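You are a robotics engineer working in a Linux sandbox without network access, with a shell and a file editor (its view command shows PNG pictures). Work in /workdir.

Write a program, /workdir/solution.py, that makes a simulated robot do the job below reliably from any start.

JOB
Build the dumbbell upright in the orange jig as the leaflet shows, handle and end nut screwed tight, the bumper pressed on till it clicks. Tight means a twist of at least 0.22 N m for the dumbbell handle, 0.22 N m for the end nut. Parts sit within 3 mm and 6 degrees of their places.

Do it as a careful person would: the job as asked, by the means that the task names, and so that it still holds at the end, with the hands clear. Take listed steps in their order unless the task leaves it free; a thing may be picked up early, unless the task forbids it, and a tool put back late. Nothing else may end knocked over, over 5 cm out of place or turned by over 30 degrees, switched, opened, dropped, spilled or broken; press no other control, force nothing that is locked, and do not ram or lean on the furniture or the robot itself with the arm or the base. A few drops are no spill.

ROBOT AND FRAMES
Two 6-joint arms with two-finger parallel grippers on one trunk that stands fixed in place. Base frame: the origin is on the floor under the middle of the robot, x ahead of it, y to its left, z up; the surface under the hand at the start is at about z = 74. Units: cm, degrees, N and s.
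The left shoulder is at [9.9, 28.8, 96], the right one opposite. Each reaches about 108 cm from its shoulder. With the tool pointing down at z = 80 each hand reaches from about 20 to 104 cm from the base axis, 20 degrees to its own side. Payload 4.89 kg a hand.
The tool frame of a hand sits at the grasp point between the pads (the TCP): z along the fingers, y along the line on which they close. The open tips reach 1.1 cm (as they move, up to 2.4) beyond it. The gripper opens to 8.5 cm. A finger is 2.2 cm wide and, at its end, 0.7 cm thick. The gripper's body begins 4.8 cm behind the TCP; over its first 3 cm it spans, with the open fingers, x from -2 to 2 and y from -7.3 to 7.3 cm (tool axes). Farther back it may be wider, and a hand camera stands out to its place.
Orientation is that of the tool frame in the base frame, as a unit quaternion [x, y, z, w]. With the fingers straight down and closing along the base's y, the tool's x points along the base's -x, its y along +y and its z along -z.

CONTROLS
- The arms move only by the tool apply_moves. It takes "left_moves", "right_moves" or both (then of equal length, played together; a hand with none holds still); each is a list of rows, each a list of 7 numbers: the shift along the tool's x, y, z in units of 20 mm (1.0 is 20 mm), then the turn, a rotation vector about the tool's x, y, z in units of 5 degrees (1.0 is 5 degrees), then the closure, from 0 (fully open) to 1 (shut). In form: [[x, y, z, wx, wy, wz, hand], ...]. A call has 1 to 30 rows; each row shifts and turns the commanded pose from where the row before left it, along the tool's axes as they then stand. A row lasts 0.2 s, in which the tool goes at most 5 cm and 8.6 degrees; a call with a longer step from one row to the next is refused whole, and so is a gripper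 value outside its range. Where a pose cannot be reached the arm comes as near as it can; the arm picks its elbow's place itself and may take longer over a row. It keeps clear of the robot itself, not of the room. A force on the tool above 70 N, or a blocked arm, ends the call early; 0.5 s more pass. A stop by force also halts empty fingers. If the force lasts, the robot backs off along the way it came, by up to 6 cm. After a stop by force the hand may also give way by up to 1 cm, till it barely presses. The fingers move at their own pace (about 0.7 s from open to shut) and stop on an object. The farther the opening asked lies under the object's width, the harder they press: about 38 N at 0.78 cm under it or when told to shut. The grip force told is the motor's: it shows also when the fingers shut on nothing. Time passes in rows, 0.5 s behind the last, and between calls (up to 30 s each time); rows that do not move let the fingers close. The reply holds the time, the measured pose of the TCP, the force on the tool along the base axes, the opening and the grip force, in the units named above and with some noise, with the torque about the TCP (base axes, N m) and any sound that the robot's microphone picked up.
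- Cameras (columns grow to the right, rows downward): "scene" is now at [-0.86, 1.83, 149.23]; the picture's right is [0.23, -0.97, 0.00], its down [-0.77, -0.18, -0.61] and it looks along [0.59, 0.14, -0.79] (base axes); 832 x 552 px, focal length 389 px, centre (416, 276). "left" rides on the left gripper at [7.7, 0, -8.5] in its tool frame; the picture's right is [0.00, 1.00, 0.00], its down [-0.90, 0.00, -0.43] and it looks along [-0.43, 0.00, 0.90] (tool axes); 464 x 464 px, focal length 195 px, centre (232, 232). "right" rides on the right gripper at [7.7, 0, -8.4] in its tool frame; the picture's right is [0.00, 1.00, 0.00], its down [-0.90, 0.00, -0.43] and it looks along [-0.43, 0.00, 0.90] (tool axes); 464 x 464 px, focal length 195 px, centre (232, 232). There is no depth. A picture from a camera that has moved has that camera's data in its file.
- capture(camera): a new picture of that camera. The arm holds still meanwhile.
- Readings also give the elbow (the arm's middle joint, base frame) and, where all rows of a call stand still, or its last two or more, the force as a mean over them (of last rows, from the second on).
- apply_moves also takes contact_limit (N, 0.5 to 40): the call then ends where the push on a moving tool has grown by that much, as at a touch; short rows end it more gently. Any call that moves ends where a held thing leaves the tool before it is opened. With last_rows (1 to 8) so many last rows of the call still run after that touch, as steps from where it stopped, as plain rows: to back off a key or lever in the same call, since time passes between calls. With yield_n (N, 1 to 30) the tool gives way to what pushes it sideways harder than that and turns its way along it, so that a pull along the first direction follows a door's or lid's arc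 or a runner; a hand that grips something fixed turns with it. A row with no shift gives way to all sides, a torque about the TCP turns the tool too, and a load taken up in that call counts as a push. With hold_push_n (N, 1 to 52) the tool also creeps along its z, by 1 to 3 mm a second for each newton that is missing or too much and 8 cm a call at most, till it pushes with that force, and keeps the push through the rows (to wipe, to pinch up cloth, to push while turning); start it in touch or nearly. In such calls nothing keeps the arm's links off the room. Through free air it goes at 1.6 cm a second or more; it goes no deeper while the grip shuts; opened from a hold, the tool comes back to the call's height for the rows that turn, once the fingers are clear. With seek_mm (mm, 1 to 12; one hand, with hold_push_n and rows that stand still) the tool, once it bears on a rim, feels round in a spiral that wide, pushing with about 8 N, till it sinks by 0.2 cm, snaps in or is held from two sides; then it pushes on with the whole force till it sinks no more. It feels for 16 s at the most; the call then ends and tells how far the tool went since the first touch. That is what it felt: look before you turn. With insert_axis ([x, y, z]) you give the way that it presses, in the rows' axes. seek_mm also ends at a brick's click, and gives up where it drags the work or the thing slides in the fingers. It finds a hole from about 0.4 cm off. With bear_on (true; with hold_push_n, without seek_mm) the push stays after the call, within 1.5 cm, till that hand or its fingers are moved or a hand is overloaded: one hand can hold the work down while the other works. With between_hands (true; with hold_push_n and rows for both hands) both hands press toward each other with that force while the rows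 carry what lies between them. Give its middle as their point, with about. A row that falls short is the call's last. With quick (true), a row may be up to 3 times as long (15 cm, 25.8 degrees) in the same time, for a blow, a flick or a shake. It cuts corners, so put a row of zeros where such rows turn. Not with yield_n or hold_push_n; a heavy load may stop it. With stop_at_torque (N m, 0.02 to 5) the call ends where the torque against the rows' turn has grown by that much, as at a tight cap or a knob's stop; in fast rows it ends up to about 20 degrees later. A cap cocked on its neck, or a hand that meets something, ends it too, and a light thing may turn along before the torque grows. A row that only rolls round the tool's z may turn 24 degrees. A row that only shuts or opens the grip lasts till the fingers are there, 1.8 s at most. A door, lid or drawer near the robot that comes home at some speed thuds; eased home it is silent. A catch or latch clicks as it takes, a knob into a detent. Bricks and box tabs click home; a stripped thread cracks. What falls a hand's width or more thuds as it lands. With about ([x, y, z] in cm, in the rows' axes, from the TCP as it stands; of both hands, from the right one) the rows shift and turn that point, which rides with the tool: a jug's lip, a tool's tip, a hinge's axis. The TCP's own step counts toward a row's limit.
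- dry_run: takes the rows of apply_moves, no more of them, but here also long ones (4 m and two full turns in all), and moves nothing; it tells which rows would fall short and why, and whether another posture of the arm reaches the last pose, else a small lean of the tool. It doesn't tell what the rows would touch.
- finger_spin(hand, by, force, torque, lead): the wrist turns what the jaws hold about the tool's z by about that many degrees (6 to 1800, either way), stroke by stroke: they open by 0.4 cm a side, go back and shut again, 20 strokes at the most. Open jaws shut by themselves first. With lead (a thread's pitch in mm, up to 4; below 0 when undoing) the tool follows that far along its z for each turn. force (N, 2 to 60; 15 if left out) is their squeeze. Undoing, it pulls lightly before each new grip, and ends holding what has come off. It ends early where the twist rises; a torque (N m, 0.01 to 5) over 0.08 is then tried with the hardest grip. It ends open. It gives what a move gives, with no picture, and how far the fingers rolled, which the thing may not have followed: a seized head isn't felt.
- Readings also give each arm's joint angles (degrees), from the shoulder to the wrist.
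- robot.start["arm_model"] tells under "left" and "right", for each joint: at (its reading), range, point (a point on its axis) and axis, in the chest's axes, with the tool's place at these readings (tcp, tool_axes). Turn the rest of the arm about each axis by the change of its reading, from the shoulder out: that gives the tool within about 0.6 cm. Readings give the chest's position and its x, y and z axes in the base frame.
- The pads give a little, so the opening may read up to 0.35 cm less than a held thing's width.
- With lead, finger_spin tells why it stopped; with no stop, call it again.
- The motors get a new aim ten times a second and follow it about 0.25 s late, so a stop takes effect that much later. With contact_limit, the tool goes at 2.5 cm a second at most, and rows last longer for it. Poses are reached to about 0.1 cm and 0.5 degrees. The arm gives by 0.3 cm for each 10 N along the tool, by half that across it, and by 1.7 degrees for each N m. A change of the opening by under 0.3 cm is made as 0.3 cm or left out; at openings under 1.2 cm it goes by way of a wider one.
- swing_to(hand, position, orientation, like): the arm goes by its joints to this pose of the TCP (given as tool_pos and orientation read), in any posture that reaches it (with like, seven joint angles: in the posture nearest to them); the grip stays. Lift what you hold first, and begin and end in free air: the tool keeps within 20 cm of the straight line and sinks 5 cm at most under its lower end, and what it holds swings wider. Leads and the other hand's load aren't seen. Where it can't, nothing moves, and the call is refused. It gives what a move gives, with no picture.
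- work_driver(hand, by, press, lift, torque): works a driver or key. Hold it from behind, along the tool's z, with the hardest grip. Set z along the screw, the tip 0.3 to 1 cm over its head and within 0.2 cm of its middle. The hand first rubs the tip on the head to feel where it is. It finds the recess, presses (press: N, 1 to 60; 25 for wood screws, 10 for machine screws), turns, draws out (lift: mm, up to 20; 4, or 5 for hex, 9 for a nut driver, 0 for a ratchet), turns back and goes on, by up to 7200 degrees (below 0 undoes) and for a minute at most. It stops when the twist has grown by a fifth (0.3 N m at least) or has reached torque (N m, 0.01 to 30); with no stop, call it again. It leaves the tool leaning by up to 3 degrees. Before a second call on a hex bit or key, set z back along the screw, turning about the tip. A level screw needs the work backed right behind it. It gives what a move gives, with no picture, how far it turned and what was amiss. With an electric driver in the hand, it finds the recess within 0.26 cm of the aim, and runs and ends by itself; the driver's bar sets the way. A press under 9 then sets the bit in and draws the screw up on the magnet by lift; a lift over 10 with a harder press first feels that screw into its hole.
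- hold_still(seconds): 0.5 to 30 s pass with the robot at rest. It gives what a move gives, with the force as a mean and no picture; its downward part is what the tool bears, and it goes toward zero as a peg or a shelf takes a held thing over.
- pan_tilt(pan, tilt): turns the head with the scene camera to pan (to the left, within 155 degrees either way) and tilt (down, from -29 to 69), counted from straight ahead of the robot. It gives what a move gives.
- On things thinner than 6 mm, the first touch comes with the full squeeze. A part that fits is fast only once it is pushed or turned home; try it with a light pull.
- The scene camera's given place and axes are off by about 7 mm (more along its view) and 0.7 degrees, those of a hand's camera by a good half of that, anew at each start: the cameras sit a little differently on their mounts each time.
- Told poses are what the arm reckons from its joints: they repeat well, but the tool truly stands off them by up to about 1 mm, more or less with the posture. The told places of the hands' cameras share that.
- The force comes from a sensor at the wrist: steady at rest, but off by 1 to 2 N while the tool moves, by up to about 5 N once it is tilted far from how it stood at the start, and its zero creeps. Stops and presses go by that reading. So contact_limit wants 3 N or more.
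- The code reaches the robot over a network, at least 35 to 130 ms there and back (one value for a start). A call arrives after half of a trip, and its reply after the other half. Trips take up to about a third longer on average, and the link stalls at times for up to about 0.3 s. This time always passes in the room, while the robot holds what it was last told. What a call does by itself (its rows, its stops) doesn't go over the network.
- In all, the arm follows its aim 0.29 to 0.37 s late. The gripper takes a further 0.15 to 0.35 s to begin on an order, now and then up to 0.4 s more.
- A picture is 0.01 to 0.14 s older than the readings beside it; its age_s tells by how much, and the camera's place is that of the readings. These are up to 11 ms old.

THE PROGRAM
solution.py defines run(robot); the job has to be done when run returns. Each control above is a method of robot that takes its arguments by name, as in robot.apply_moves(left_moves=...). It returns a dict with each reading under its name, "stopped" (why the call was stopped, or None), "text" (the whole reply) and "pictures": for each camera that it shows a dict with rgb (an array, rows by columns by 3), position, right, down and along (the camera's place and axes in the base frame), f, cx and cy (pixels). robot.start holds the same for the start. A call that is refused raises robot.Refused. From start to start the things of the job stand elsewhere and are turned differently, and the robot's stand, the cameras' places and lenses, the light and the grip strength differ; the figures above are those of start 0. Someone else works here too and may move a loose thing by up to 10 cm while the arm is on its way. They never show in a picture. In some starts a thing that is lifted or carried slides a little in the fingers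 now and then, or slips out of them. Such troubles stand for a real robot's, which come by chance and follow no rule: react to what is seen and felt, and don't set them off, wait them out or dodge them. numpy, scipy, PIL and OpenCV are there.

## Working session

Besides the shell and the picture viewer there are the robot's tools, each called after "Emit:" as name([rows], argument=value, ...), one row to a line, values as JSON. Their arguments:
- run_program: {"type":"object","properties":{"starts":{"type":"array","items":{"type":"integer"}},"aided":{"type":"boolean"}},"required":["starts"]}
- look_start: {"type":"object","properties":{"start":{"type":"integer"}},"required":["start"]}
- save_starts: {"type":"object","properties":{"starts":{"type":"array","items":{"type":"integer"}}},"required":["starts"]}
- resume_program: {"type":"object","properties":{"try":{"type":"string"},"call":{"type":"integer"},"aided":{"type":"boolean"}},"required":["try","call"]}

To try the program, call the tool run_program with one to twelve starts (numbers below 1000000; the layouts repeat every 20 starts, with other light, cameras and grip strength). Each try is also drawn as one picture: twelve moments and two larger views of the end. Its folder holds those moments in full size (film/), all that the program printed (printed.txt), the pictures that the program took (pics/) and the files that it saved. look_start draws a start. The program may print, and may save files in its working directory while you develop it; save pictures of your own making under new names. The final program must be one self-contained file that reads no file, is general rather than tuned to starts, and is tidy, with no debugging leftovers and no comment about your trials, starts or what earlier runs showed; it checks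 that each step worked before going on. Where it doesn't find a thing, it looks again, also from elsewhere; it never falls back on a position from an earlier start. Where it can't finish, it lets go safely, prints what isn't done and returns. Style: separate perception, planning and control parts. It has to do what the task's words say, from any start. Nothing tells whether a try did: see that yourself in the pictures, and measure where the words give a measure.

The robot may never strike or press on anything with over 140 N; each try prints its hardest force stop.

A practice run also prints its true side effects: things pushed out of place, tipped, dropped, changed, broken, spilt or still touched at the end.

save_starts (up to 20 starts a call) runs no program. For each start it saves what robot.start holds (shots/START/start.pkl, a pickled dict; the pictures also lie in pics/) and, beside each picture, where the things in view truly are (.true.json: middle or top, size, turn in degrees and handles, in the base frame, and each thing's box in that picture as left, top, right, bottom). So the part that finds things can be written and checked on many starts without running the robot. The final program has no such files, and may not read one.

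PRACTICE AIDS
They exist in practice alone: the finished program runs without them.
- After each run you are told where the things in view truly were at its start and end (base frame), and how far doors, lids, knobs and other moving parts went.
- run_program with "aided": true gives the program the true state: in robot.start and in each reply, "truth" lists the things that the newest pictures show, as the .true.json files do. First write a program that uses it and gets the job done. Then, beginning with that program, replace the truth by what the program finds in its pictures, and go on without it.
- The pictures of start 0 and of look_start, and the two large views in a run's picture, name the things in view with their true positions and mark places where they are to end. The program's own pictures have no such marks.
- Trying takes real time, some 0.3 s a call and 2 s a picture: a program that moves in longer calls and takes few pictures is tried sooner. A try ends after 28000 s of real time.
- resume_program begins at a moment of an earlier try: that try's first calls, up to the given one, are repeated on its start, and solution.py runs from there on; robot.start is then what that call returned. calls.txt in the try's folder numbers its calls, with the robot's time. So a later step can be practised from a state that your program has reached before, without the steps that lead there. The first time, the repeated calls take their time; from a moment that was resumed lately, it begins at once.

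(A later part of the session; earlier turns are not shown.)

```bash
cd /workdir && cat src/00_model.py src/10_perception.py
```

```text
"""Builds the dumbbell of the leaflet upright in the orange jig.

Parts of this file: the model of the job, perception, planning, control, and the job itself.
Lengths are in cm, angles in degrees, all in the robot's base frame.  A pose of a hand is
(x, y, z, yaw, pitch): fingers down, pitched about their closing line, then turned about the vertical.
"""
import itertools
from collections import namedtuple
from dataclasses import dataclass

import cv2
import numpy as np
from scipy.ndimage import gaussian_filter1d
from scipy.optimize import least_squares
from scipy.spatial.transform import Rotation

# ======================================================================================
# Model of the job
# ======================================================================================

TABLE = 74.0
FULL_OPENING = 8.5

# radius and height of the main body, and the width at which it is gripped
Shape = namedtuple('Shape', 'radius height width')
SHAPES = {
    'head': Shape(2.3, 1.7, 1.16),
    'green': Shape(2.35, 1.0, 4.7),
    'yellow': Shape(2.55, 1.12, 5.1),
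    'blue': Shape(2.75, 1.23, 5.5),
    'red': Shape(2.95, 1.37, 5.9),
    'handle': Shape(1.95, 17.45, 2.8),
    'nut': Shape(2.3, 1.7, 4.0),
    'bumper': Shape(1.65, 1.2, 3.3),
}
DISCS = ('green', 'yellow', 'blue', 'red')
LEAFLET_ORDER = ('head',) + DISCS + ('handle',) + DISCS[::-1] + ('nut', 'bumper')
HANDLE_STEP, NUT_STEP = LEAFLET_ORDER.index('handle'), LEAFLET_ORDER.index('nut')

JIG_RADIUS, JIG_HEIGHT, JIG_FLOOR, JIG_TAB = 4.56, 1.93, 0.63, 5.4
POCKET_FLATS, HEX_FLATS, HEX_FACE_FLATS = 4.19, 4.0, 3.82
STUD_RADIUS, HEAD_LENGTH = 0.58, 7.6
NUT_LENGTH, BOSS_RADIUS, HUB_RADIUS = 2.4, 1.05, 1.25
# the handle from its socket up: where each section begins and ends, and its radius
SOCKET, GRIP, NECK = (0.0, 1.9, 1.95), (2.75, 8.45, 1.42), (8.45, 10.6, 1.3)
COLLAR, TOP_STUD = (10.6, 11.65, 1.9), (11.65, 17.45, STUD_RADIUS)
HANDLE_BALANCE = 6.45
LEAFLET_WIDTH, LEAFLET_HEIGHT, LEAFLET_LEAN, LEAFLET_DEPTH = 42.0, 26.4, 15.0, 19.3


class Trouble(Exception):
    """A step did not go as it should."""


@dataclass(eq=False)
class Part:
    """A loose part.  `at` is its axis; for a lying handle its balance point, with `yaw` toward the stud."""
    kind: str
    at: np.ndarray
    yaw: float = 0.0
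    lying: bool = False
    score: float = 0.0


def unit(angle):
    """The level unit vector(s) at this angle."""
    a = np.radians(angle)
    return np.stack([np.cos(a), np.sin(a)], -1)


def bearing(vector):
    return np.degrees(np.arctan2(vector[..., 1], vector[..., 0]))


def wrap(angle, period=360.0):
    return (angle + period / 2) % period - period / 2


def length(vectors):
    return np.linalg.norm(vectors, axis=-1)


def lifted(xy, z):
    """Level points with a height added."""
    xy = np.asarray(xy, float)
    return np.concatenate([xy, np.broadcast_to(z, xy.shape[:-1])[..., None]], -1)


def tip_reach(opening):
    """How far the finger tips stand beyond the TCP at this opening."""
    return 1.07 + 5.715 * (np.sqrt(1 - (opening / 11.43 - 0.093) ** 2) - 0.759)


def grip_width(part):
    return 2 * STUD_RADIUS if part.kind == 'handle' and not part.lying else SHAPES[part.kind].width


def leaflet_corners(leaflet):
    """Foot line, top edge and back foot of a leaflet given as (x, y, angle) of its foot line's middle."""
    back, along = unit(leaflet[2]), unit(leaflet[2] + 90) * LEAFLET_WIDTH / 2
    profile = ((0, 0), (LEAFLET_LEAN, LEAFLET_HEIGHT), (LEAFLET_DEPTH, 0))
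    return np.array([[*(leaflet[:2] + depth * back + side * along), TABLE + height]
                     for depth, height in profile for side in (1, -1)])


def outline(part):
    """A loose part as upright cylinders (x, y, radius, top)."""
    shape = SHAPES[part.kind]
    if part.kind == 'handle' and part.lying:
        sections = [(s, r) for a, b, r in (SOCKET, GRIP, NECK, COLLAR, TOP_STUD)
                    for s in np.linspace(a + 0.5, b - 0.5, 1 + int((b - a) / 1.2))]
        return [(*(part.at + (s - HANDLE_BALANCE) * unit(part.yaw)), r, TABLE + SOCKET[2] + r) for s, r in sections]
    if part.kind == 'handle':
        return [(*part.at, shape.radius, TABLE + COLLAR[1]), (*part.at, STUD_RADIUS, TABLE + shape.height)]
    body = [(*part.at, shape.radius, TABLE + shape.height)]
    if part.kind == 'head':
        body.append((*part.at, STUD_RADIUS, TABLE + HEAD_LENGTH))
    if part.kind == 'nut':
        body.append((*part.at, BOSS_RADIUS, TABLE + NUT_LENGTH))
    return body


def seat_height(step):
    """Where the underside of the leaflet's part number `step` belongs."""
    rise = {'handle': COLLAR[1]}
    return TABLE + JIG_FLOOR + sum(rise.get(kind, SHAPES[kind].height) for kind in LEAFLET_ORDER[:step])


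def stud_tip(step):
    """The height of the tip over which part number `step` goes."""
    if step <= HANDLE_STEP:
        return seat_height(0) + HEAD_LENGTH if step else TABLE + JIG_HEIGHT
    if step <= NUT_STEP:
        return seat_height(HANDLE_STEP) + SHAPES['handle'].height
    return seat_height(NUT_STEP) + NUT_LENGTH


class World:
    """What is known of the work place."""

    def __init__(self):
        self.table = None       # the outline of its top, counter-clockwise
        self.leaflet = None     # (x, y, angle) of the middle of its foot line
        self.jig = None
        self.jig_yaw = None     # toward one of its tabs, which is also toward a flat of its pocket
        self.parts = []         # the loose parts on the table
        self.built = 0          # how many of the leaflet's parts are in place
        self.set_on = False     # the next part is on the others, but not yet fastened
        self.nut_yaw = 0.0

    def tower(self, built=None):
        """The jig and what stands in it as upright cylinders (x, y, radius, top)."""
        built = self.built + self.set_on if built is None else built
        levels = [(JIG_RADIUS, TABLE + JIG_HEIGHT)]
        levels += [(SHAPES[kind].radius, seat_height(step + 1)) for step, kind in enumerate(LEAFLET_ORDER[:built])]
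        if built:
            levels.append((STUD_RADIUS, stud_tip(built) + 0.6 * self.set_on))
        if self.jig_yaw is None:
            tabs = [(*self.jig, JIG_TAB + 1.4, TABLE + 0.8)]
        else:
            tabs = [(*(self.jig + side * JIG_TAB * unit(self.jig_yaw)), 1.4, TABLE + 0.8) for side in (1, -1)]
        return [(*self.jig, radius, top) for radius, top in levels] + tabs

    def inside_table(self, xy):
        """How far level points lie inside the table's outline."""
        edge = np.roll(self.table, -1, 0) - self.table
        inward = np.stack([-edge[:, 1], edge[:, 0]], 1) / length(edge)[:, None]
        return ((np.asarray(xy)[..., None, :] - self.table) * inward).sum(-1).min(-1)

    def wanted(self, kind):
        """How many parts of this kind are still to be fitted."""
        return LEAFLET_ORDER[self.built + self.set_on:].count(kind)


# ======================================================================================
# Perception
# ======================================================================================

# hue (angle in the plane of red-blue and magenta-green), its tolerance, and the least saturation
COLOURS = {'green': (-94, 25, 0.2), 'yellow': (-34, 20, 0.2), 'orange': (8, 20, 0.22),
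           'red': (41, 12, 0.2), 'blue': (175, 35, 0.15)}
TABLE_GREEN = 0.13      # how much greener the table top is than grey
PLAIN_KINDS = ('head', 'nut', 'bumper')
BALL = np.array([p for p in np.mgrid[-1:2, -1:2, -1:2].reshape(3, -1).T if p.any()], float)
BALL /= length(BALL)[:, None]


def ramp(value, low, high):
    return np.clip((value - low) / (high - low), 0, 1).astype(np.float32)


def circle(radius, z, count=16):
    return lifted(radius * unit(np.arange(count) * 360 / count), z)


def placed(points, places):
    """Points of a thing's own frame at each place (x, y, yaw) on the table."""
    ahead, aside = unit(places[:, None, 2]), unit(places[:, None, 2] + 90)
    return lifted(places[:, None, :2] + points[:, :1] * ahead + points[:, 1:2] * aside, TABLE + points[:, 2])


class View:
    """A picture with its camera, and maps of how well each pixel fits each material."""

    def __init__(self, picture, mount, offset):
        self.rgb = np.asarray(picture['rgb'], np.float32)
        u, _, v = np.linalg.svd(np.array([picture['right'], picture['down'], picture['along']], float))
        self.told_axes, self.told_position = u @ v, np.array(picture['position'], float) + offset
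        self.focal, self.centre = picture['f'], np.array([picture['cx'], picture['cy']]) - 0.5
        self.seen = np.ones(self.rgb.shape[:2], np.float32)
        self.maps = {}
        self.correct(mount)

    def correct(self, mount):
        """Applies a shift and a turn of the camera in its own axes."""
        self.position = self.told_position + mount[:3] @ self.told_axes
        self.axes = Rotation.from_rotvec(mount[3:], degrees=True).as_matrix() @ self.told_axes

    def project(self, points):
        local = (points - self.position) @ self.axes.T
        return np.clip(local[..., :2] / np.maximum(local[..., 2:], 1e-3), -40, 40) * self.focal + self.centre

    def sample(self, image, points):
        pixels = self.project(points).astype(np.float32).reshape(-1, 2)
        padded = np.pad(pixels, ((0, -len(pixels) % 1024), (0, 0))).reshape(-1, 1024, 2)
        return cv2.remap(image, padded, None, cv2.INTER_LINEAR).ravel()[:len(pixels)].reshape(points.shape[:-1])

    def hide(self, points):
        """Leaves out the pixels that a convex thing with these points covers."""
        points = points[(points - self.position) @ self.axes[2] > 1.0]
        if len(points) > 2:
            cv2.fillConvexPoly(self.seen, cv2.convexHull(self.project(points).round().astype(np.int32)), 0.0)

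    def hide_spheres(self, centres, radii):
        for centre, radius in zip(centres, radii):
            if length(centre - self.position) > radius + 1:
                self.hide(centre + radius * BALL)

    def hide_cylinders(self, cylinders, margin):
        for x, y, radius, top in cylinders:
            self.hide(np.vstack([circle(radius + margin, TABLE), circle(radius + margin, top)]) + [x, y, 0])

    def hide_leaflet(self, leaflet):
        corners = leaflet_corners(leaflet)
        share = np.linspace(0, 1, 12)[:, None, None, None]
        points = (corners[:, None] * share + corners * (1 - share)).reshape(-1, 3)
        self.hide((points[:, None] + 0.8 * BALL[::3]).reshape(-1, 3))

    def read_colours(self, table_points):
        """Makes the maps, with the colours taken against those of the table at these points."""
        log = np.log(cv2.GaussianBlur(self.rgb, (0, 0), 0.7) + 8)
        magenta = (log[..., 0] + log[..., 2]) / 2 - log[..., 1]
        warmth, light = (log[..., 0] - log[..., 2]) / 2, log.mean(2)
        points = table_points[self.sample(self.seen, table_points) > 0.99]
        if len(points) < 30:
            raise Trouble('the table is not in view')
        greenest = self.sample(magenta, points)
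        points = points[np.abs(greenest - np.percentile(greenest, 30)) < 0.04]
        table_magenta, table_warmth = np.median(self.sample(magenta, points)), np.median(self.sample(warmth, points))
        magenta, warmth = magenta - table_magenta, warmth - table_warmth
        balanced = self.rgb * np.exp([0.025 - table_warmth, table_magenta + TABLE_GREEN, table_warmth - 0.025])
        chroma = (balanced @ [[0.5, 0.5], [-1, 0], [0.5, -0.5]]).astype(np.float32)
        top = ((np.abs(magenta) < 0.045) & (np.abs(warmth) < 0.14)).astype(np.float32)
        weight = cv2.blur(top * self.seen, (41, 41)) + 1e-3
        light -= (cv2.blur(top * self.seen * light, (41, 41)) + 1e-3 * np.median(self.sample(light, points))) / weight
        hue = np.degrees(np.arctan2(magenta - TABLE_GREEN, warmth + 0.025))
        saturation = np.hypot(magenta - TABLE_GREEN, warmth + 0.025)
        for name, (angle, tolerance, least) in COLOURS.items():
            self.maps[name] = (ramp(np.abs(wrap(hue - angle)), tolerance + 4, tolerance - 4)
                               * ramp(saturation, least - 0.04, least + 0.06))
        plain = ramp(magenta, 0.025, 0.095) * ramp(saturation, 0.27, 0.19)
        self.maps.update(table=top, plain=plain, light=light, magenta=magenta, chroma=chroma,
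                         dark=ramp(light, -0.4, -0.8) * ramp(saturation, 0.4, 0.3))

    def share(self, name, points):
        """The mean of a map over the last axis of the points, and the share of them that is in view."""
        seen = self.sample(self.seen, points)
        return (self.sample(self.maps[name], points) * seen).sum(-1) / (seen.sum(-1) + 0.3), seen.mean(-1)

    def match(self, probes, places):
        """How well a thing, told by probes (map, points, weight), fits at each place; 0 where it is hidden."""
        shares = [self.share(name, placed(points, places)) for name, points, _ in probes]
        score = sum(weight * mean for (_, _, weight), (mean, _) in zip(probes, shares))
        return np.where(shares[0][1] > 0.7, score, 0.0)

    def best_match(self, probes, places, spread):
        """The best of these places, refined within `spread` (x, y, yaw), and its score."""
        best = places[np.argmax(self.match(probes, places))]
        offsets = np.mgrid[-2:3, -2:3, -2:3].reshape(3, -1).T / 2
        for scale in (1.0, 0.4):
            near = best + np.unique(offsets * spread * scale, axis=0)
            score = self.match(probes, near)
            best = near[score >= score.max() - 0.01].mean(0)
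        return best, float(score.max())

    def bearings(self, xy):
        """Places that face away from the camera."""
        return np.column_stack([xy, bearing(xy - self.position[:2])])


# ---- finding things ----

def patch(along, across, z):
    return np.array([(s, a, z) for s in along for a in across], float)


def round_probes(name, radius, hole, height):
    inside = np.vstack([circle(radius - 0.35, height / 2), circle((radius + hole) / 2 - 0.1, height / 2)])
    return [(name, inside, 1.0), (name, circle(radius + 0.7, height / 2, 24), -0.7)]


def handle_probes(lying):
    grip, stud = np.linspace(3.2, 8.0, 7), np.linspace(12.6, 16.8, 6)
    steel = (0.4, 1.2, 2.1, 9.0, 9.8, 10.6, 11.2)
    probes = [('dark', patch(grip, (-0.9, 0, 0.9), 0), 0.45), ('plain', patch(steel, (-0.6, 0.6), 0), 0.35),
              ('plain', patch(stud, (0,), 0), 0.3), ('dark', patch(steel[1:-2], (-0.5, 0.5), 0), -0.2),
              ('plain', np.vstack([patch(grip, (-2.3, 2.3), 0), patch(stud, (-1.4, 1.4), 0)]), -0.5)]
    if lying:
        probes.append(('plain', patch((-1.6, -2.6), (-0.5, 0.5), 0), -0.15))
        return [(name, points + [-HANDLE_BALANCE, 0, SOCKET[2]], weight) for name, points, weight in probes]
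    return [(name, points[:, ::-1], weight) for name, points, weight in probes]


def part_probes(part):
    if part.kind == 'handle':
        return handle_probes(part.lying)
    if part.kind in DISCS:
        return round_probes(part.kind, SHAPES[part.kind].radius, HUB_RADIUS, SHAPES[part.kind].height)
    return round_probes('plain', 1.8, 0.0, 2.0) + [('plain', circle(3.8, 1.0, 24), -0.3)]


def leaflet_probes():
    across, half = np.linspace(-19, 19, 20), LEAFLET_WIDTH / 2
    rise = np.linspace(0.02, 0.2, 5)[:, None] * [LEAFLET_LEAN, 0, LEAFLET_HEIGHT]
    paper = np.vstack([patch((0.4,), across, 0.7), rise + [0, half - 0.8, 0], rise - [0, half - 0.8, 0]])
    beside = np.vstack([rise + [0, half + 1.5, 0], rise - [0, half + 1.5, 0]])
    return [('plain', paper, 1.0), ('plain', patch((-1.0,), across, 0), -0.6), ('plain', beside, -0.3)]


def level_grid(low, high, spacing):
    return np.mgrid[low[0]:high[0]:spacing, low[1]:high[1]:spacing].reshape(2, -1).T


def with_yaws(xy, yaws):
    return np.column_stack([np.repeat(xy, len(yaws), 0), np.tile(yaws, len(xy))])


def find_table(view):
    """The outline of the table top."""
    grid = level_grid((5, -110), (135, 110), 0.5)
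    mask = (view.sample(view.maps['table'], lifted(grid, TABLE)) > 0.5).astype(np.uint8).reshape(260, -1)
    mask = cv2.morphologyEx(cv2.medianBlur(mask, 5), cv2.MORPH_OPEN, np.ones((7, 7), np.uint8))
    count, labels, stats, _ = cv2.connectedComponentsWithStats(mask)
    if count < 2:
        raise Trouble('the table is not in view')
    points = grid[labels.ravel() == 1 + np.argmax(stats[1:, cv2.CC_STAT_AREA])].astype(np.float32)
    corners = cv2.boxPoints(cv2.minAreaRect(points)).astype(float)
    return corners[np.argsort(bearing(corners - corners.mean(0)))]


def find_leaflet(view, grid):
    """The leaflet's foot line (x, y, angle), or None."""
    edge = (view.sample(view.maps['plain'], lifted(grid + [1.5, 0], TABLE)) > 0.5) \
        & (view.sample(view.maps['table'], lifted(grid - [1.5, 0], TABLE)) > 0.5)
    if not edge.any():
        return None
    place, score = view.best_match(leaflet_probes(), with_yaws(grid[edge][::2], np.arange(-24, 25, 3)), (1, 2, 3))
    return place if score > 0.55 else None


def find_round(view, probes, grid, least, apart):
    """The places of round things, best first, with their scores."""
    name, inside, _ = probes[0]
    near = view.sample(cv2.dilate(view.maps[name] * view.seen, np.ones((3, 3))),
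                       lifted(grid + [1.3, 0.9], TABLE + inside[0, 2])) > 0.3
    near |= view.sample(view.maps[name], lifted(grid - [1.3, 0.9], TABLE + inside[0, 2])) > 0.3
    near |= view.sample(view.maps[name], lifted(grid, TABLE + inside[0, 2])) > 0.3
    places, found = with_yaws(grid[near], [0.0]), []
    score = view.match(probes, places) if len(places) else np.zeros(0)
    while len(places) and score.max() > least:
        place, best = view.best_match(probes, places[[np.argmax(score)]], (0.5, 0.5, 0))
        found.append((place[:2], best))
        far = length(places[:, :2] - place[:2]) > apart
        places, score = places[far], score[far]
    return found


def find_jig(view, grid):
    found = find_round(view, round_probes('orange', JIG_RADIUS, 2.0, JIG_HEIGHT), grid, 0.4, 9.0)
    return found[0][0] if found else None


def find_handle(view, grid):
    best = None
    for lying, z in ((True, SOCKET[2]), (False, HANDLE_BALANCE)):
        xy = grid[view.share('dark', placed(circle(0.7, z, 6), with_yaws(grid, [0.0])))[0] > 0.6]
        if len(xy):
            places = with_yaws(xy, np.arange(0, 360, 6)) if lying else view.bearings(xy)
            place, score = view.best_match(handle_probes(lying), places, (0.5, 0.5, 5 * lying))
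            if score > (0.55 if best is None else best.score):
                best = Part('handle', place[:2], place[2], lying, score)
    return best


def plain_evidence(view, xy):
    """How much a grey or black blob looks like the head, the nut and the bumper."""
    place = view.bearings(xy[None])
    light = np.median(view.sample(view.maps['light'], placed(circle(0.9, 1.0), place)))
    wide = view.share('plain', placed(patch((-0.4, 0, 0.4), (-1.85, 1.85), 1.5), place))[0][0]
    steel = np.clip(light + 0.65, -0.5, 0.5) * 2 + (wide - 0.4)
    stud = np.array([(0, 0, z) for z in np.linspace(5.6, 7.4, 6)])
    ray = placed(stud, place)[0, -1] - view.position
    shown = HEAD_LENGTH * length(ray[:2]) / abs(ray[2]) > 3.2
    on, seen = view.share('plain', placed(stud, place))
    beside = view.share('plain', placed(np.vstack([stud + [0, 1.5, 0], stud - [0, 1.5, 0]]), place))[0]
    studded = float((on[0] - beside[0] - 0.25 * (1 - beside[0])) * seen[0]) if shown else 0.0
    return {'head': steel + studded, 'nut': steel - studded, 'bumper': -steel - studded}


def name_plain_parts(view, blobs, world):
    """Gives each wanted kind to the blob that looks most like it; a part known to lie there counts too."""
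    evidence = [plain_evidence(view, xy) for xy, _ in blobs]
    for known in world.parts:
        for (xy, _), marks in zip(blobs, evidence):
            if known.kind in marks and length(known.at - xy) < 2.0:
                marks[known.kind] += 0.15
    kinds = [kind for kind in PLAIN_KINDS if world.wanted(kind)]
    picks = [pick for pick in itertools.product(range(-1, len(blobs)), repeat=len(kinds))
             if all(pick.count(i) == 1 for i in pick if i >= 0)]
    best = max(picks, key=lambda pick: sum(evidence[i][kind] + 1.5 * blobs[i][1]
                                           for i, kind in zip(pick, kinds) if i >= 0))
    return [Part(kind, blobs[i][0], score=blobs[i][1]) for i, kind in zip(best, kinds) if i >= 0]


def find_parts(view, grid, world, least):
    """The wanted parts that this view shows at the points of the grid with at least this score."""
    parts = [Part(kind, xy, score=score) for kind in DISCS for xy, score in
             find_round(view, part_probes(Part(kind, None)), grid, least, 3.5)[:world.wanted(kind)]]
    seen = view.seen.copy()
    handle = find_handle(view, grid) if world.wanted('handle') else None
    if handle and handle.score > least + 0.2:
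        parts.append(handle)
    for part in parts:
        view.hide_cylinders(outline(part), 0.2)
    blobs = find_round(view, part_probes(Part('nut', None)), grid, least + 0.1, 3.0)[:5]
    parts += name_plain_parts(view, blobs, world)
    view.seen = seen
    return parts
```

```bash
cd /workdir && cat src/11_measuring.py src/20_planning.py
```

```text
# ---- measuring things by their edges ----

# A body's state: (x, y, z of its underside, yaw, lean about x, lean about y, growth of its outline)
ON_TABLE = np.array([2.0, 2.0, 1e-3, 20.0, 1e-3, 1e-3, 0.08])
IN_HAND = np.array([0.3, 0.3, 0.1, 3.0, 3.0, 3.0, 0.02])
ANYHOW = np.array([2.0, 2.0, 1.0, 20.0, 15.0, 15.0, 0.02])
Fit = namedtuple('Fit', 'state quality')


def ring_edges(radius, z, count=48, wall=0.0):
    """Edge points (x, y, z, outward x, outward y, height of the wall below that may show)."""
    outward = unit(np.arange(count) * 360 / count)
    return np.column_stack([lifted(radius * outward, z), outward, np.full(count, wall)])


def hexagon_edges(flats, z):
    outward = np.repeat(unit(np.arange(0, 360, 60)), 8, 0)
    along = np.tile(np.linspace(-0.21, 0.21, 8), 6)[:, None] * outward[:, ::-1] * [-1, 1]
    return np.column_stack([lifted(flats * (outward / 2 + along), z), outward, np.zeros(len(outward))])


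def part_edges(kind):
    shape = SHAPES[kind]
    if kind in DISCS:
        return np.vstack([ring_edges(shape.radius - 0.05, shape.height - 0.05, 64),
                          ring_edges(HUB_RADIUS, shape.height, 32)])
    if kind == 'bumper':
        return ring_edges(shape.radius, shape.height - 0.08, wall=shape.height - 0.12)
    if kind == 'handle':
        return ring_edges(COLLAR[2] - 0.03, COLLAR[1] - 0.05)
    return hexagon_edges((HEX_FLATS + HEX_FACE_FLATS) / 2, shape.height - 0.05)


def body_axes(state):
    return (Rotation.from_rotvec([state[4], state[5], 0], degrees=True)
            * Rotation.from_rotvec([0, 0, state[3]], degrees=True)).as_matrix()


def edges_in_view(view, edges, state):
    """The points and tangents of a body's edges; where a wall shows, those of its foot."""
    axes, outward = body_axes(state), lifted(edges[:, 3:5], 0.0)
    points = state[:3] + (edges[:, :3] + state[6] * outward) @ axes.T
    facing = np.clip(((view.position - points) * (outward @ axes.T)).sum(1), 0, 1)
    return points - (facing * edges[:, 5])[:, None] * axes[:, 2], np.cross(UP, outward) @ axes.T


def seek_edges(view, image, points, tangents, reach):
    """For each point the strongest edge within `reach` pixels across it: place, normal and strength."""
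    pixels = view.project(points)
    along = view.project(points + 0.01 * tangents) - pixels
    along /= np.maximum(length(along), 1e-9)[:, None]
    across, steps = along[:, ::-1] * [1, -1], np.arange(-reach - 2, reach + 2.01, 0.25)
    profile = 0
    for offset in (-1.2, 0, 1.2):
        at = (pixels + offset * along)[:, None] + across[:, None] * steps[:, None]
        profile = profile + np.atleast_3d(cv2.remap(image, at.astype(np.float32), None, cv2.INTER_CUBIC)) / 3
    slope = 4 * length(gaussian_filter1d(profile, 2.8, axis=1, order=1))
    peak, rows = slope[:, 8:-8].argmax(1) + 8, np.arange(len(points))
    before, top, after = slope[rows, peak - 1], slope[rows, peak], slope[rows, peak + 1]
    shift = steps[peak] + 0.125 * np.clip((before - after) / np.minimum(before - 2 * top + after, -1e-6), -1, 1)
    usable = (view.sample(view.seen, points) > 0.99) & (top >= before) & (top >= after) & (top > 2.0)
    return pixels + across * shift[:, None], across, top * usable


def fit_edges(views, images, model, start, spread, reaches):
    """Adjusts the unknowns till model(unknowns, view) lies on the pictures' edges.  `spread` is their prior."""
    scaled, nudges = np.zeros(len(start)), np.eye(len(start)) * 1e-4
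    for reach in reaches:
        found = [seek_edges(view, image, *model(start + scaled * spread, view), reach)
                 for view, image in zip(views, images)]

        def residuals(x):
            return np.concatenate([((view.project(model(start + x * spread, view)[0]) - at) * across).sum(1)[power > 0]
                                   for view, (at, across, power) in zip(views, found)])
        misses = residuals(scaled)
        slopes = np.stack([residuals(scaled + nudge) - misses for nudge in nudges], 1) / 1e-4
        step = np.zeros(len(start))
        for tolerance in np.geomspace(reach, max(0.3, reach / 5), 6):
            weighted = slopes.T / (1 + ((misses + slopes @ step) / tolerance) ** 2)
            step = -np.linalg.solve(weighted @ slopes + 0.1 * np.eye(len(start)), weighted @ misses + 0.1 * scaled)
        scaled, misses = scaled + step, misses + slopes @ step
    state = start + scaled * spread
    in_view = sum((view.sample(view.seen, model(state, view)[0]) > 0.99).sum() for view in views)
    return Fit(state, (np.abs(misses) < 0.6).sum() / max(in_view, 20))


def measure(view, kind, start, spread, reaches=(5, 3, 2, 1.5)):
    """Fits a part's edges from a first guess at its state."""
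    edges, start, image = part_edges(kind), np.array(start, float), view.rgb
    if kind in DISCS:
        # the near rim fades into the side wall, so only the far rim and the hub are used
        toward = (view.position - start[:3]) @ body_axes(start)
        edges = edges[(edges[:, 3:5] @ toward[:2] < SHAPES[kind].radius) | (length(edges[:, :2]) < HUB_RADIUS + 0.1)]
        image = 2 * view.maps['chroma']
    if kind in ('head', 'nut'):
        image = 250 * view.maps['magenta']
    return fit_edges([view], [image], lambda state, view: edges_in_view(view, edges, state), start, spread, reaches)


def hexagon_yaw(view, xy):
    """The direction of a flat of the head or the nut on the table."""
    corners, flats = 2.0 * unit(np.arange(30, 390, 60)), 2.15 * unit(np.arange(0, 360, 60))
    probes = [('plain', lifted(corners, 1.65), 1.0), ('plain', lifted(flats, 1.65), -1.0)]
    return view.best_match(probes, with_yaws(xy[None], np.arange(0, 60, 5)), (0.2, 0.2, 4))[0][2]


def measure_lying_handle(view, part):
    """Fits the sides and ends of the black grip."""
    side = patch(np.linspace(GRIP[0] + 0.4, GRIP[1] - 0.4, 16), (-1, 1), 0)
    ends = patch(GRIP[:2], np.linspace(-0.5, 0.5, 7), 0)

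    def model(state, view):
        axis, middle = lifted(unit(state[2]), 0.0), lifted(state[:2], TABLE + SOCKET[2])
        aside = np.cross(axis, view.position - middle)
        aside /= length(aside)
        toward, radius = np.cross(aside, axis), GRIP[2] + state[3]
        points = [(side[:, :1] - HANDLE_BALANCE) * axis + side[:, 1:2] * radius * aside,
                  (ends[:, :1] - HANDLE_BALANCE) * axis
                  + radius * (np.sin(ends[:, 1:2]) * aside + np.cos(ends[:, 1:2]) * toward)]
        return middle + np.vstack(points), np.vstack([np.tile(axis, (len(side), 1)), np.tile(aside, (len(ends), 1))])
    along = with_yaws(part.at + np.arange(-1.5, 1.6, 0.1)[:, None] * unit(part.yaw), [part.yaw])
    top = patch(np.linspace(*GRIP[:2], 20), (-0.6, 0, 0.6), 1.2) + [-HANDLE_BALANCE, 0, SOCKET[2]]
    light = view.share('light', placed(top, along))[0]
    return fit_edges([view], [view.rgb], model, np.r_[along[np.argmin(light)], 0.0],
                     np.array([1.0, 1.0, 8.0, 0.1]), (5, 3, 2))


def measure_on_table(view, part):
    """Refines the place of a part that was found in this view, if its edges fit."""
    if part.lying:
        state, part.score = measure_lying_handle(view, part)
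        yaw = state[2]
    else:
        yaw = hexagon_yaw(view, part.at) if part.kind in ('head', 'nut') else 0.0
        state, part.score = measure(view, part.kind, [*part.at, TABLE, yaw, 0, 0, 0], ON_TABLE)
        yaw = state[3]
    if part.score > 0.45:
        part.at, part.yaw = state[:2], yaw
    return part.score > 0.45


def follow_parts(view, world):
    """Brings the known parts that this close view shows up to date.  Returns those that it measured."""
    measured, seen = [], view.seen.copy()
    for part in sorted(world.parts, key=lambda part: (part.kind in PLAIN_KINDS, part.kind == 'handle')):
        probes, here = part_probes(part), np.array([[*part.at, part.yaw]])
        if length(part.at - view.position[:2]) > 24:
            continue
        near = part.at + level_grid((-2.0, -2.0), (2.1, 2.1), 0.4)
        places = with_yaws(near, part.yaw + np.arange(-16, 17, 4)) if part.lying else view.bearings(near)
        place, score = view.best_match(probes, places, (0.4, 0.4, 3 * part.lying))
        bare, shown = view.share('table', placed(probes[0][1], here))
        if score > 0.5 and view.share('table', placed(probes[0][1], place[None]))[1][0] > 0.85:
            part.at, part.yaw = place[:2], place[2] if part.lying else part.yaw
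            if measure_on_table(view, part):
                measured.append(part)
        elif shown[0] > 0.85 and bare[0] > 0.7:
            world.parts.remove(part)
            continue
        if part.kind == 'handle':
            view.hide_cylinders(outline(part), 0.0)
    view.seen = seen
    return measured


def find_tabs(views, jig, pocket_yaw):
    """The direction of the jig's two bolting tabs; they stand off two opposite flats of the pocket."""
    probes = [('orange', patch((-5.9, -5.1, 5.1, 5.9), (-0.7, 0.7), 0.4), 1.0)]
    places = with_yaws(jig[None], pocket_yaw + np.arange(0, 180, 60))
    return places[np.argmax(sum(view.match(probes, places) for view in views)), 2]


def calibrate(views, jig):
    """From views of the empty jig: the camera's mount, the jig's state, and how well the edges fit."""
    rim, pocket = ring_edges(JIG_RADIUS, JIG_HEIGHT, 72), hexagon_edges(POCKET_FLATS, JIG_HEIGHT - 0.03)
    spots = [(view, find_jig(view, level_grid(jig - 5, jig + 5, 0.4))) for view in views]
    spots = [(view, view.project(lifted(xy, TABLE + JIG_HEIGHT / 2))) for view, xy in spots if xy is not None]
    if len(spots) < 4:
        raise Trouble('the jig is not in view')
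    views = [view for view, _ in spots]
    images = [view.rgb for view in views]

    def model_of(edges):
        def model(unknowns, view):
            view.correct(unknowns[7:])
            return edges_in_view(view, edges, unknowns[:7])
        return model

    def centres(x):
        for view in views:
            view.correct(x[2:])
        return np.concatenate([view.project(lifted(x[:2], TABLE + JIG_HEIGHT / 2)) - spot for view, spot in spots]
                              + [3 * x[2:]])
    rough = least_squares(centres, np.r_[jig, np.zeros(6)], loss='soft_l1').x
    spread = np.array([1, 1, 0.1, 1e-3, 1e-3, 1e-3, 0.005, 0.4, 0.4, 0.5, 0.5, 0.5, 0.5])
    state = fit_edges(views, images, model_of(rim), np.r_[rough[:2], TABLE, np.zeros(4), rough[2:]],
                      spread, (7, 4, 2)).state

    def pocket_strength(yaw):
        return sum(seek_edges(view, view.rgb, *model_of(pocket)(np.r_[state[:3], yaw, state[4:]], view), 1)[2].sum()
                   for view in views)
    state[3], spread[3] = max(np.arange(0, 60, 3), key=pocket_strength), 5.0
    fit = fit_edges(views, images, model_of(np.vstack([rim, pocket])), state, spread, (3, 2, 1.5))
    return fit.state[7:], fit.state[:7], fit.quality


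# ======================================================================================
# Planning
# ======================================================================================

SIDES = {'left': 1, 'right': -1}
ARM_BASE = np.array([6.0, 42.0, 96.0])
UPPER_ARM, FOREARM, WRIST_LINK, TOOL_LENGTH, WRIST_OFFSET = 42.5, 39.2, 10.0, 24.2, 13.4
UP = np.array([0.0, 0.0, 1.0])
LOOK_DISTANCE, CARRY_LIFT = 9.0, 4.8
CLEAR_HEIGHT = TABLE + 31.0

Posture = namedtuple('Posture', 'ok heading stretch roll shoulder elbow forearm_end wrist hand')


def park_pose(side):
    return np.array([36.0, 36.0 * SIDES[side], 120.0, 0.0, 0.0])


def tool_axes(poses):
    """The tool's axes (as columns) at these poses."""
    yaw, pitch = np.radians(poses[..., 3]), np.radians(poses[..., 4])
    c, s, cp, sp = np.cos(yaw), np.sin(yaw), np.cos(pitch), np.sin(pitch)
    return np.stack([np.stack([-c * cp, -s * cp, sp], -1), np.stack([-s, c, 0 * c], -1),
                     np.stack([-c * sp, -s * sp, -cp], -1)], -1)


def backed(poses, distance):
    """Poses drawn back along the tool's axis."""
    poses = np.array(poses, float)
    poses[..., :3] -= distance * tool_axes(poses)[..., 2]
    return poses


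def raised(poses, distance):
    return poses + np.array([0, 0, distance, 0, 0])


def posture(side, poses):
    """The elbow-up posture of an arm at each of these poses."""
    poses = np.atleast_2d(poses)
    sign, axes = SIDES[side], tool_axes(poses)
    base = ARM_BASE * [1, sign, 1]
    hand = poses[:, :3] - TOOL_LENGTH * axes[:, :, 2]
    level = hand[:, :2] - base[:2]
    heading = bearing(level) + sign * np.degrees(np.arcsin(WRIST_OFFSET / np.maximum(length(level), WRIST_OFFSET)))
    ahead, aside = lifted(unit(heading), 0.0), lifted(unit(heading + 90), 0.0)
    link = np.cross(axes[:, :, 2], aside)
    bend = np.maximum(length(link), 1e-6)
    link /= bend[:, None]
    wrist = hand - WRIST_LINK * link
    out, up = ((wrist - base) * ahead).sum(1), wrist[:, 2] - base[2]
    stretch = np.hypot(out, up)
    slope = np.arctan2(up, out) + np.arccos(
        np.clip((UPPER_ARM ** 2 + stretch ** 2 - FOREARM ** 2) / (2 * UPPER_ARM * stretch), -1, 1))
    elbow = base + UPPER_ARM * (np.cos(slope)[:, None] * ahead + np.sin(slope)[:, None] * UP)
    roll = np.degrees(np.arctan2(-(link * axes[:, :, 1]).sum(1), -(link * axes[:, :, 0]).sum(1)))
    ok = (stretch < 80.6) & (stretch > 22) & (bend > 0.5) & (np.abs(roll) < 166) & ((link * ahead).sum(1) > 0.2)
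    return Posture(ok, heading, stretch, roll, base - sign * WRIST_OFFSET * aside, elbow,
                   wrist + sign * WRIST_OFFSET * aside, wrist, hand)


def heading_at(side, xy):
    """The yaw at which a hand over this place has its last joint in the middle of its range."""
    return float(posture(side, np.array([*xy, TABLE, 0.0, 0.0])).heading[0])


def between(a, b, count):
    return [a + (b - a) * t for t in np.linspace(0, 1, count)]


def finger_spheres(opening):
    """The fingers as spheres (x, y, z, radius) in the tool frame."""
    half, tip = opening / 2, tip_reach(opening)
    one = [(x, half + out, tip - back, radius) for out, back, radius, xs in
           ((0.38, 0.4, 0.4, (-0.75, 0, 0.75)), (0.45, 1.2, 0.5, (-0.65, 0.65)), (0.7, 2.3, 0.8, (-0.5, 0.5)),
            (1.0, 3.6, 1.2, (-0.4, 0.4)), (1.4, 5.2, 1.7, (0,))) for x in xs]
    one += [(0, 3.3 + 0.25 * opening, -6.5, 2.2), (0, 3.5 + 0.12 * opening, -9.0, 2.4)]
    return np.array([(x, side * y, z, radius) for x, y, z, radius in one for side in (1, -1)])


HAND_SPHERES = np.array([(0, 0, -7.6, 2.8), (0, 0, -9.5, 4.0), (0, 0, -12.5, 4.4), (0, 0, -15.5, 4.6),
                         (0, 0, -19.0, 4.8), (8.2, 0, -10.0, 3.4), (5.0, 0, -12.5, 3.0)])


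def body_spheres(side, poses, opening, load=None):
    """Centres (per pose) and radii of spheres that cover hand, load and arm."""
    poses = np.atleast_2d(poses)
    arm = posture(side, poses)
    tool = np.concatenate([finger_spheres(opening), HAND_SPHERES] + ([] if load is None else [load]))
    centres = poses[:, None, :3] + np.einsum('nij,kj->nki', tool_axes(poses), tool[:, :3])
    links = (between(arm.hand, arm.wrist, 3) + between(arm.wrist, arm.forearm_end, 4)[1:]
             + between(arm.forearm_end, arm.elbow, 9)[1:])
    return (np.concatenate([centres, np.stack(links, 1)], 1),
            np.concatenate([tool[:, 3], np.full(len(links), 6.0)]))


def arm_cover(side, pose, opening, load=None):
    """Spheres that cover all that a camera may see of an arm."""
    centres, radii = body_spheres(side, pose, opening, load)
    arm = posture(side, pose)
    offset = arm.shoulder[0] - ARM_BASE * [1, SIDES[side], 1]
    upper = between(arm.shoulder[0] - offset, arm.shoulder[0], 3) + between(arm.shoulder[0], arm.elbow[0] + offset, 8)
    return np.vstack([centres[0], upper, arm.elbow]), np.r_[radii * 1.3 + 0.1, np.full(len(upper) + 1, 10.0)]


def load_spheres(part, pose):
    """A part on the table as spheres in the frame of a tool that grips it at this pose."""
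    shape = SHAPES[part.kind]
    if part.kind == 'handle':
        along = np.arange(1.9, shape.height, 1.7)
        radii = np.where(along < COLLAR[1] + 0.5, shape.radius, 0.9)
        if part.lying:
            centres = lifted(part.at + (along - HANDLE_BALANCE)[:, None] * unit(part.yaw), TABLE + SOCKET[2])
        else:
            centres = lifted(np.tile(part.at, (len(along), 1)), TABLE + along)
    else:
        radius = shape.height / 2
        rim = part.at + (shape.radius - radius) * unit(np.arange(0, 360, 30))
        centres = lifted(np.vstack([rim, part.at]), TABLE + radius)
        radii = np.full(len(centres), radius)
    return np.column_stack([(centres - pose[:3]) @ tool_axes(pose), radii])


class Space:
    """The free space for one arm, with or without certain parts, and with the tower as it is or will be."""

    def __init__(self, world, side, without=None, built=None):
        self.world, self.side = world, side
        loose = [c for part in world.parts if part is not without for c in outline(part)]
        self.cylinders = np.array(loose + [(x, y, r + 0.3, top) for x, y, r, top in world.tower(built)])
        other = 'left' if side == 'right' else 'right'
        self.other_arm = body_spheres(other, park_pose(other), 8.5)[0][0, -20:]

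    def leaflet_gap(self, points):
        x, y, angle = self.world.leaflet
        offset, height = points[..., :2] - [x, y], points[..., 2] - TABLE
        depth, slant = offset @ unit(angle), np.hypot(LEAFLET_LEAN, LEAFLET_HEIGHT)
        across = np.maximum.reduce([(height * LEAFLET_LEAN - depth * LEAFLET_HEIGHT) / slant,
                                    depth - LEAFLET_DEPTH, height - LEAFLET_HEIGHT])
        along = np.abs(offset @ unit(angle + 90)) - LEAFLET_WIDTH / 2
        return corner_gap(across, along)

    def clearance(self, poses, opening, load=None):
        """The least gap to anything at each pose; very negative where the arm can't take the pose."""
        centres, radii = body_spheres(self.side, poses, opening, load)
        level = length(centres[:, :, None, :2] - self.cylinders[:, :2]) - self.cylinders[:, 2]
        gap = corner_gap(level, centres[:, :, None, 2] - self.cylinders[:, 3]).min(2)
        gap = np.minimum(gap, self.leaflet_gap(centres) - np.where(radii > 1, 1.2, 0.5))
        gap = np.minimum(gap, length(centres[:, :, None] - self.other_arm).min(2) - 7.0)
        gap = np.minimum(gap, np.where(radii > 2, centres[..., 2] - TABLE, np.inf))
        return np.where(posture(self.side, poses).ok, (gap - radii - 0.5 * (radii > 2)).min(1), -50.0)

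    def approach_clearance(self, poses, opening, load=None):
        """The least gap at each pose, on the way to it along the tool's axis, and on the lift from it."""
        ways = [backed(poses, LOOK_DISTANCE * t) for t in (0, 0.15, 0.5, 1)] + [raised(poses, CARRY_LIFT)]
        return np.min([self.clearance(way, opening, load) for way in ways], 0)

    def overhang(self, poses):
        """How far the wrist stands out beyond the far or side edges of the table, where walls may be."""
        arm = posture(self.side, poses)
        points = np.stack([arm.hand[:, :2], arm.forearm_end[:, :2]])
        points[..., 0] = np.maximum(points[..., 0], self.world.jig[0])
        return np.maximum(4.0 - self.world.inside_table(points), 0).max(0)

    def route(self, start, goal, opening, load=None):
        """The poses to pass on a free way from start to goal; a load is kept low for as long as may be."""
        need = min(1.2, self.clearance(np.array([start, goal]), opening, load).min() - 0.15)
        if need < -10:
            raise Trouble('a pose is out of reach')
        high = max(start[2], goal[2], CLEAR_HEIGHT if load is None else CLEAR_HEIGHT + max(load[:, 2].max() - 2, 0))
        a, b = start[:3], goal[:3]
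        ways = [[a, b]] + [[a, lifted(a[:2], z), lifted(b[:2], z), b] for z in np.linspace(max(a[2], b[2]), high, 4)]
        for via in [a[:2], b[:2], *table_grid(self.world, 7.0, 6.0)]:
            ways.append([a, lifted(via, a[2]), lifted(via, b[2]), b])
            ways.append([a, lifted(via, a[2]), lifted(via, high), lifted(b[:2], high), b])
            ways.append([a, lifted(a[:2], high), lifted(via, high), lifted(via, b[2]), b])
        ways = [np.array(way) for way in ways]
        for way in sorted(ways, key=lambda way: self.way_cost(way, load is not None)):
            for poses in turning_ways(way, start, goal):
                if self.clearance(sample_way(poses), opening, load).min() >= need:
                    return poses[1:]
        raise Trouble('no free way for the arm')

    def way_cost(self, way, loaded):
        legs = length(np.diff(way, axis=0))
        cost = legs.sum() + 6.0 * (legs > 0.1).sum()
        if loaded:
            points = np.array([p for a, b in zip(way, way[1:]) for p in between(a, b, 5)[1::2]])
            exposed = np.maximum(18 - self.world.inside_table(points[:, :2]), 0)
            exposed += np.maximum(16 - self.leaflet_gap(lifted(points[:, :2], TABLE)), 0)
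            fall = np.maximum(points[:, 2] - TABLE - 7, 0)
            cost += (np.repeat(legs, 2) / 2 * fall * (0.25 + 0.04 * exposed)).sum()
        return cost


def corner_gap(a, b):
    """The distance to a solid whose two bounding faces are a and b away (negative inside)."""
    return np.hypot(np.maximum(a, 0), np.maximum(b, 0)) + np.minimum(np.maximum(a, b), 0)


def table_grid(world, spacing, margin):
    grid = level_grid(world.table.min(0), world.table.max(0), spacing)
    return grid[world.inside_table(grid) > margin]


def turning_ways(way, start, goal):
    """Poses along a way of points: turning all along it, or on one leg only."""
    way = way[np.r_[True, length(np.diff(way, axis=0)) > 0.1]]
    if len(way) < 3:
        return [np.array([start, goal])]
    run = np.r_[0, np.cumsum(length(np.diff(way, axis=0)))]
    shares = [run / run[-1]]
    if np.abs(goal[3:] - start[3:]).max() > 15:
        shares += [np.arange(len(way)) > leg for leg in range(len(way) - 1)]
    return [np.column_stack([way, start[3:] + np.outer(share, goal[3:] - start[3:])]) for share in shares]


def sample_way(poses):
    samples = []
    for a, b in zip(poses, poses[1:]):
        samples += between(a, b, 2 + int(max(length(b[:3] - a[:3]) / 1.5, np.abs(b[3:] - a[3:]).max() / 8)))
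    return np.array(samples)
```

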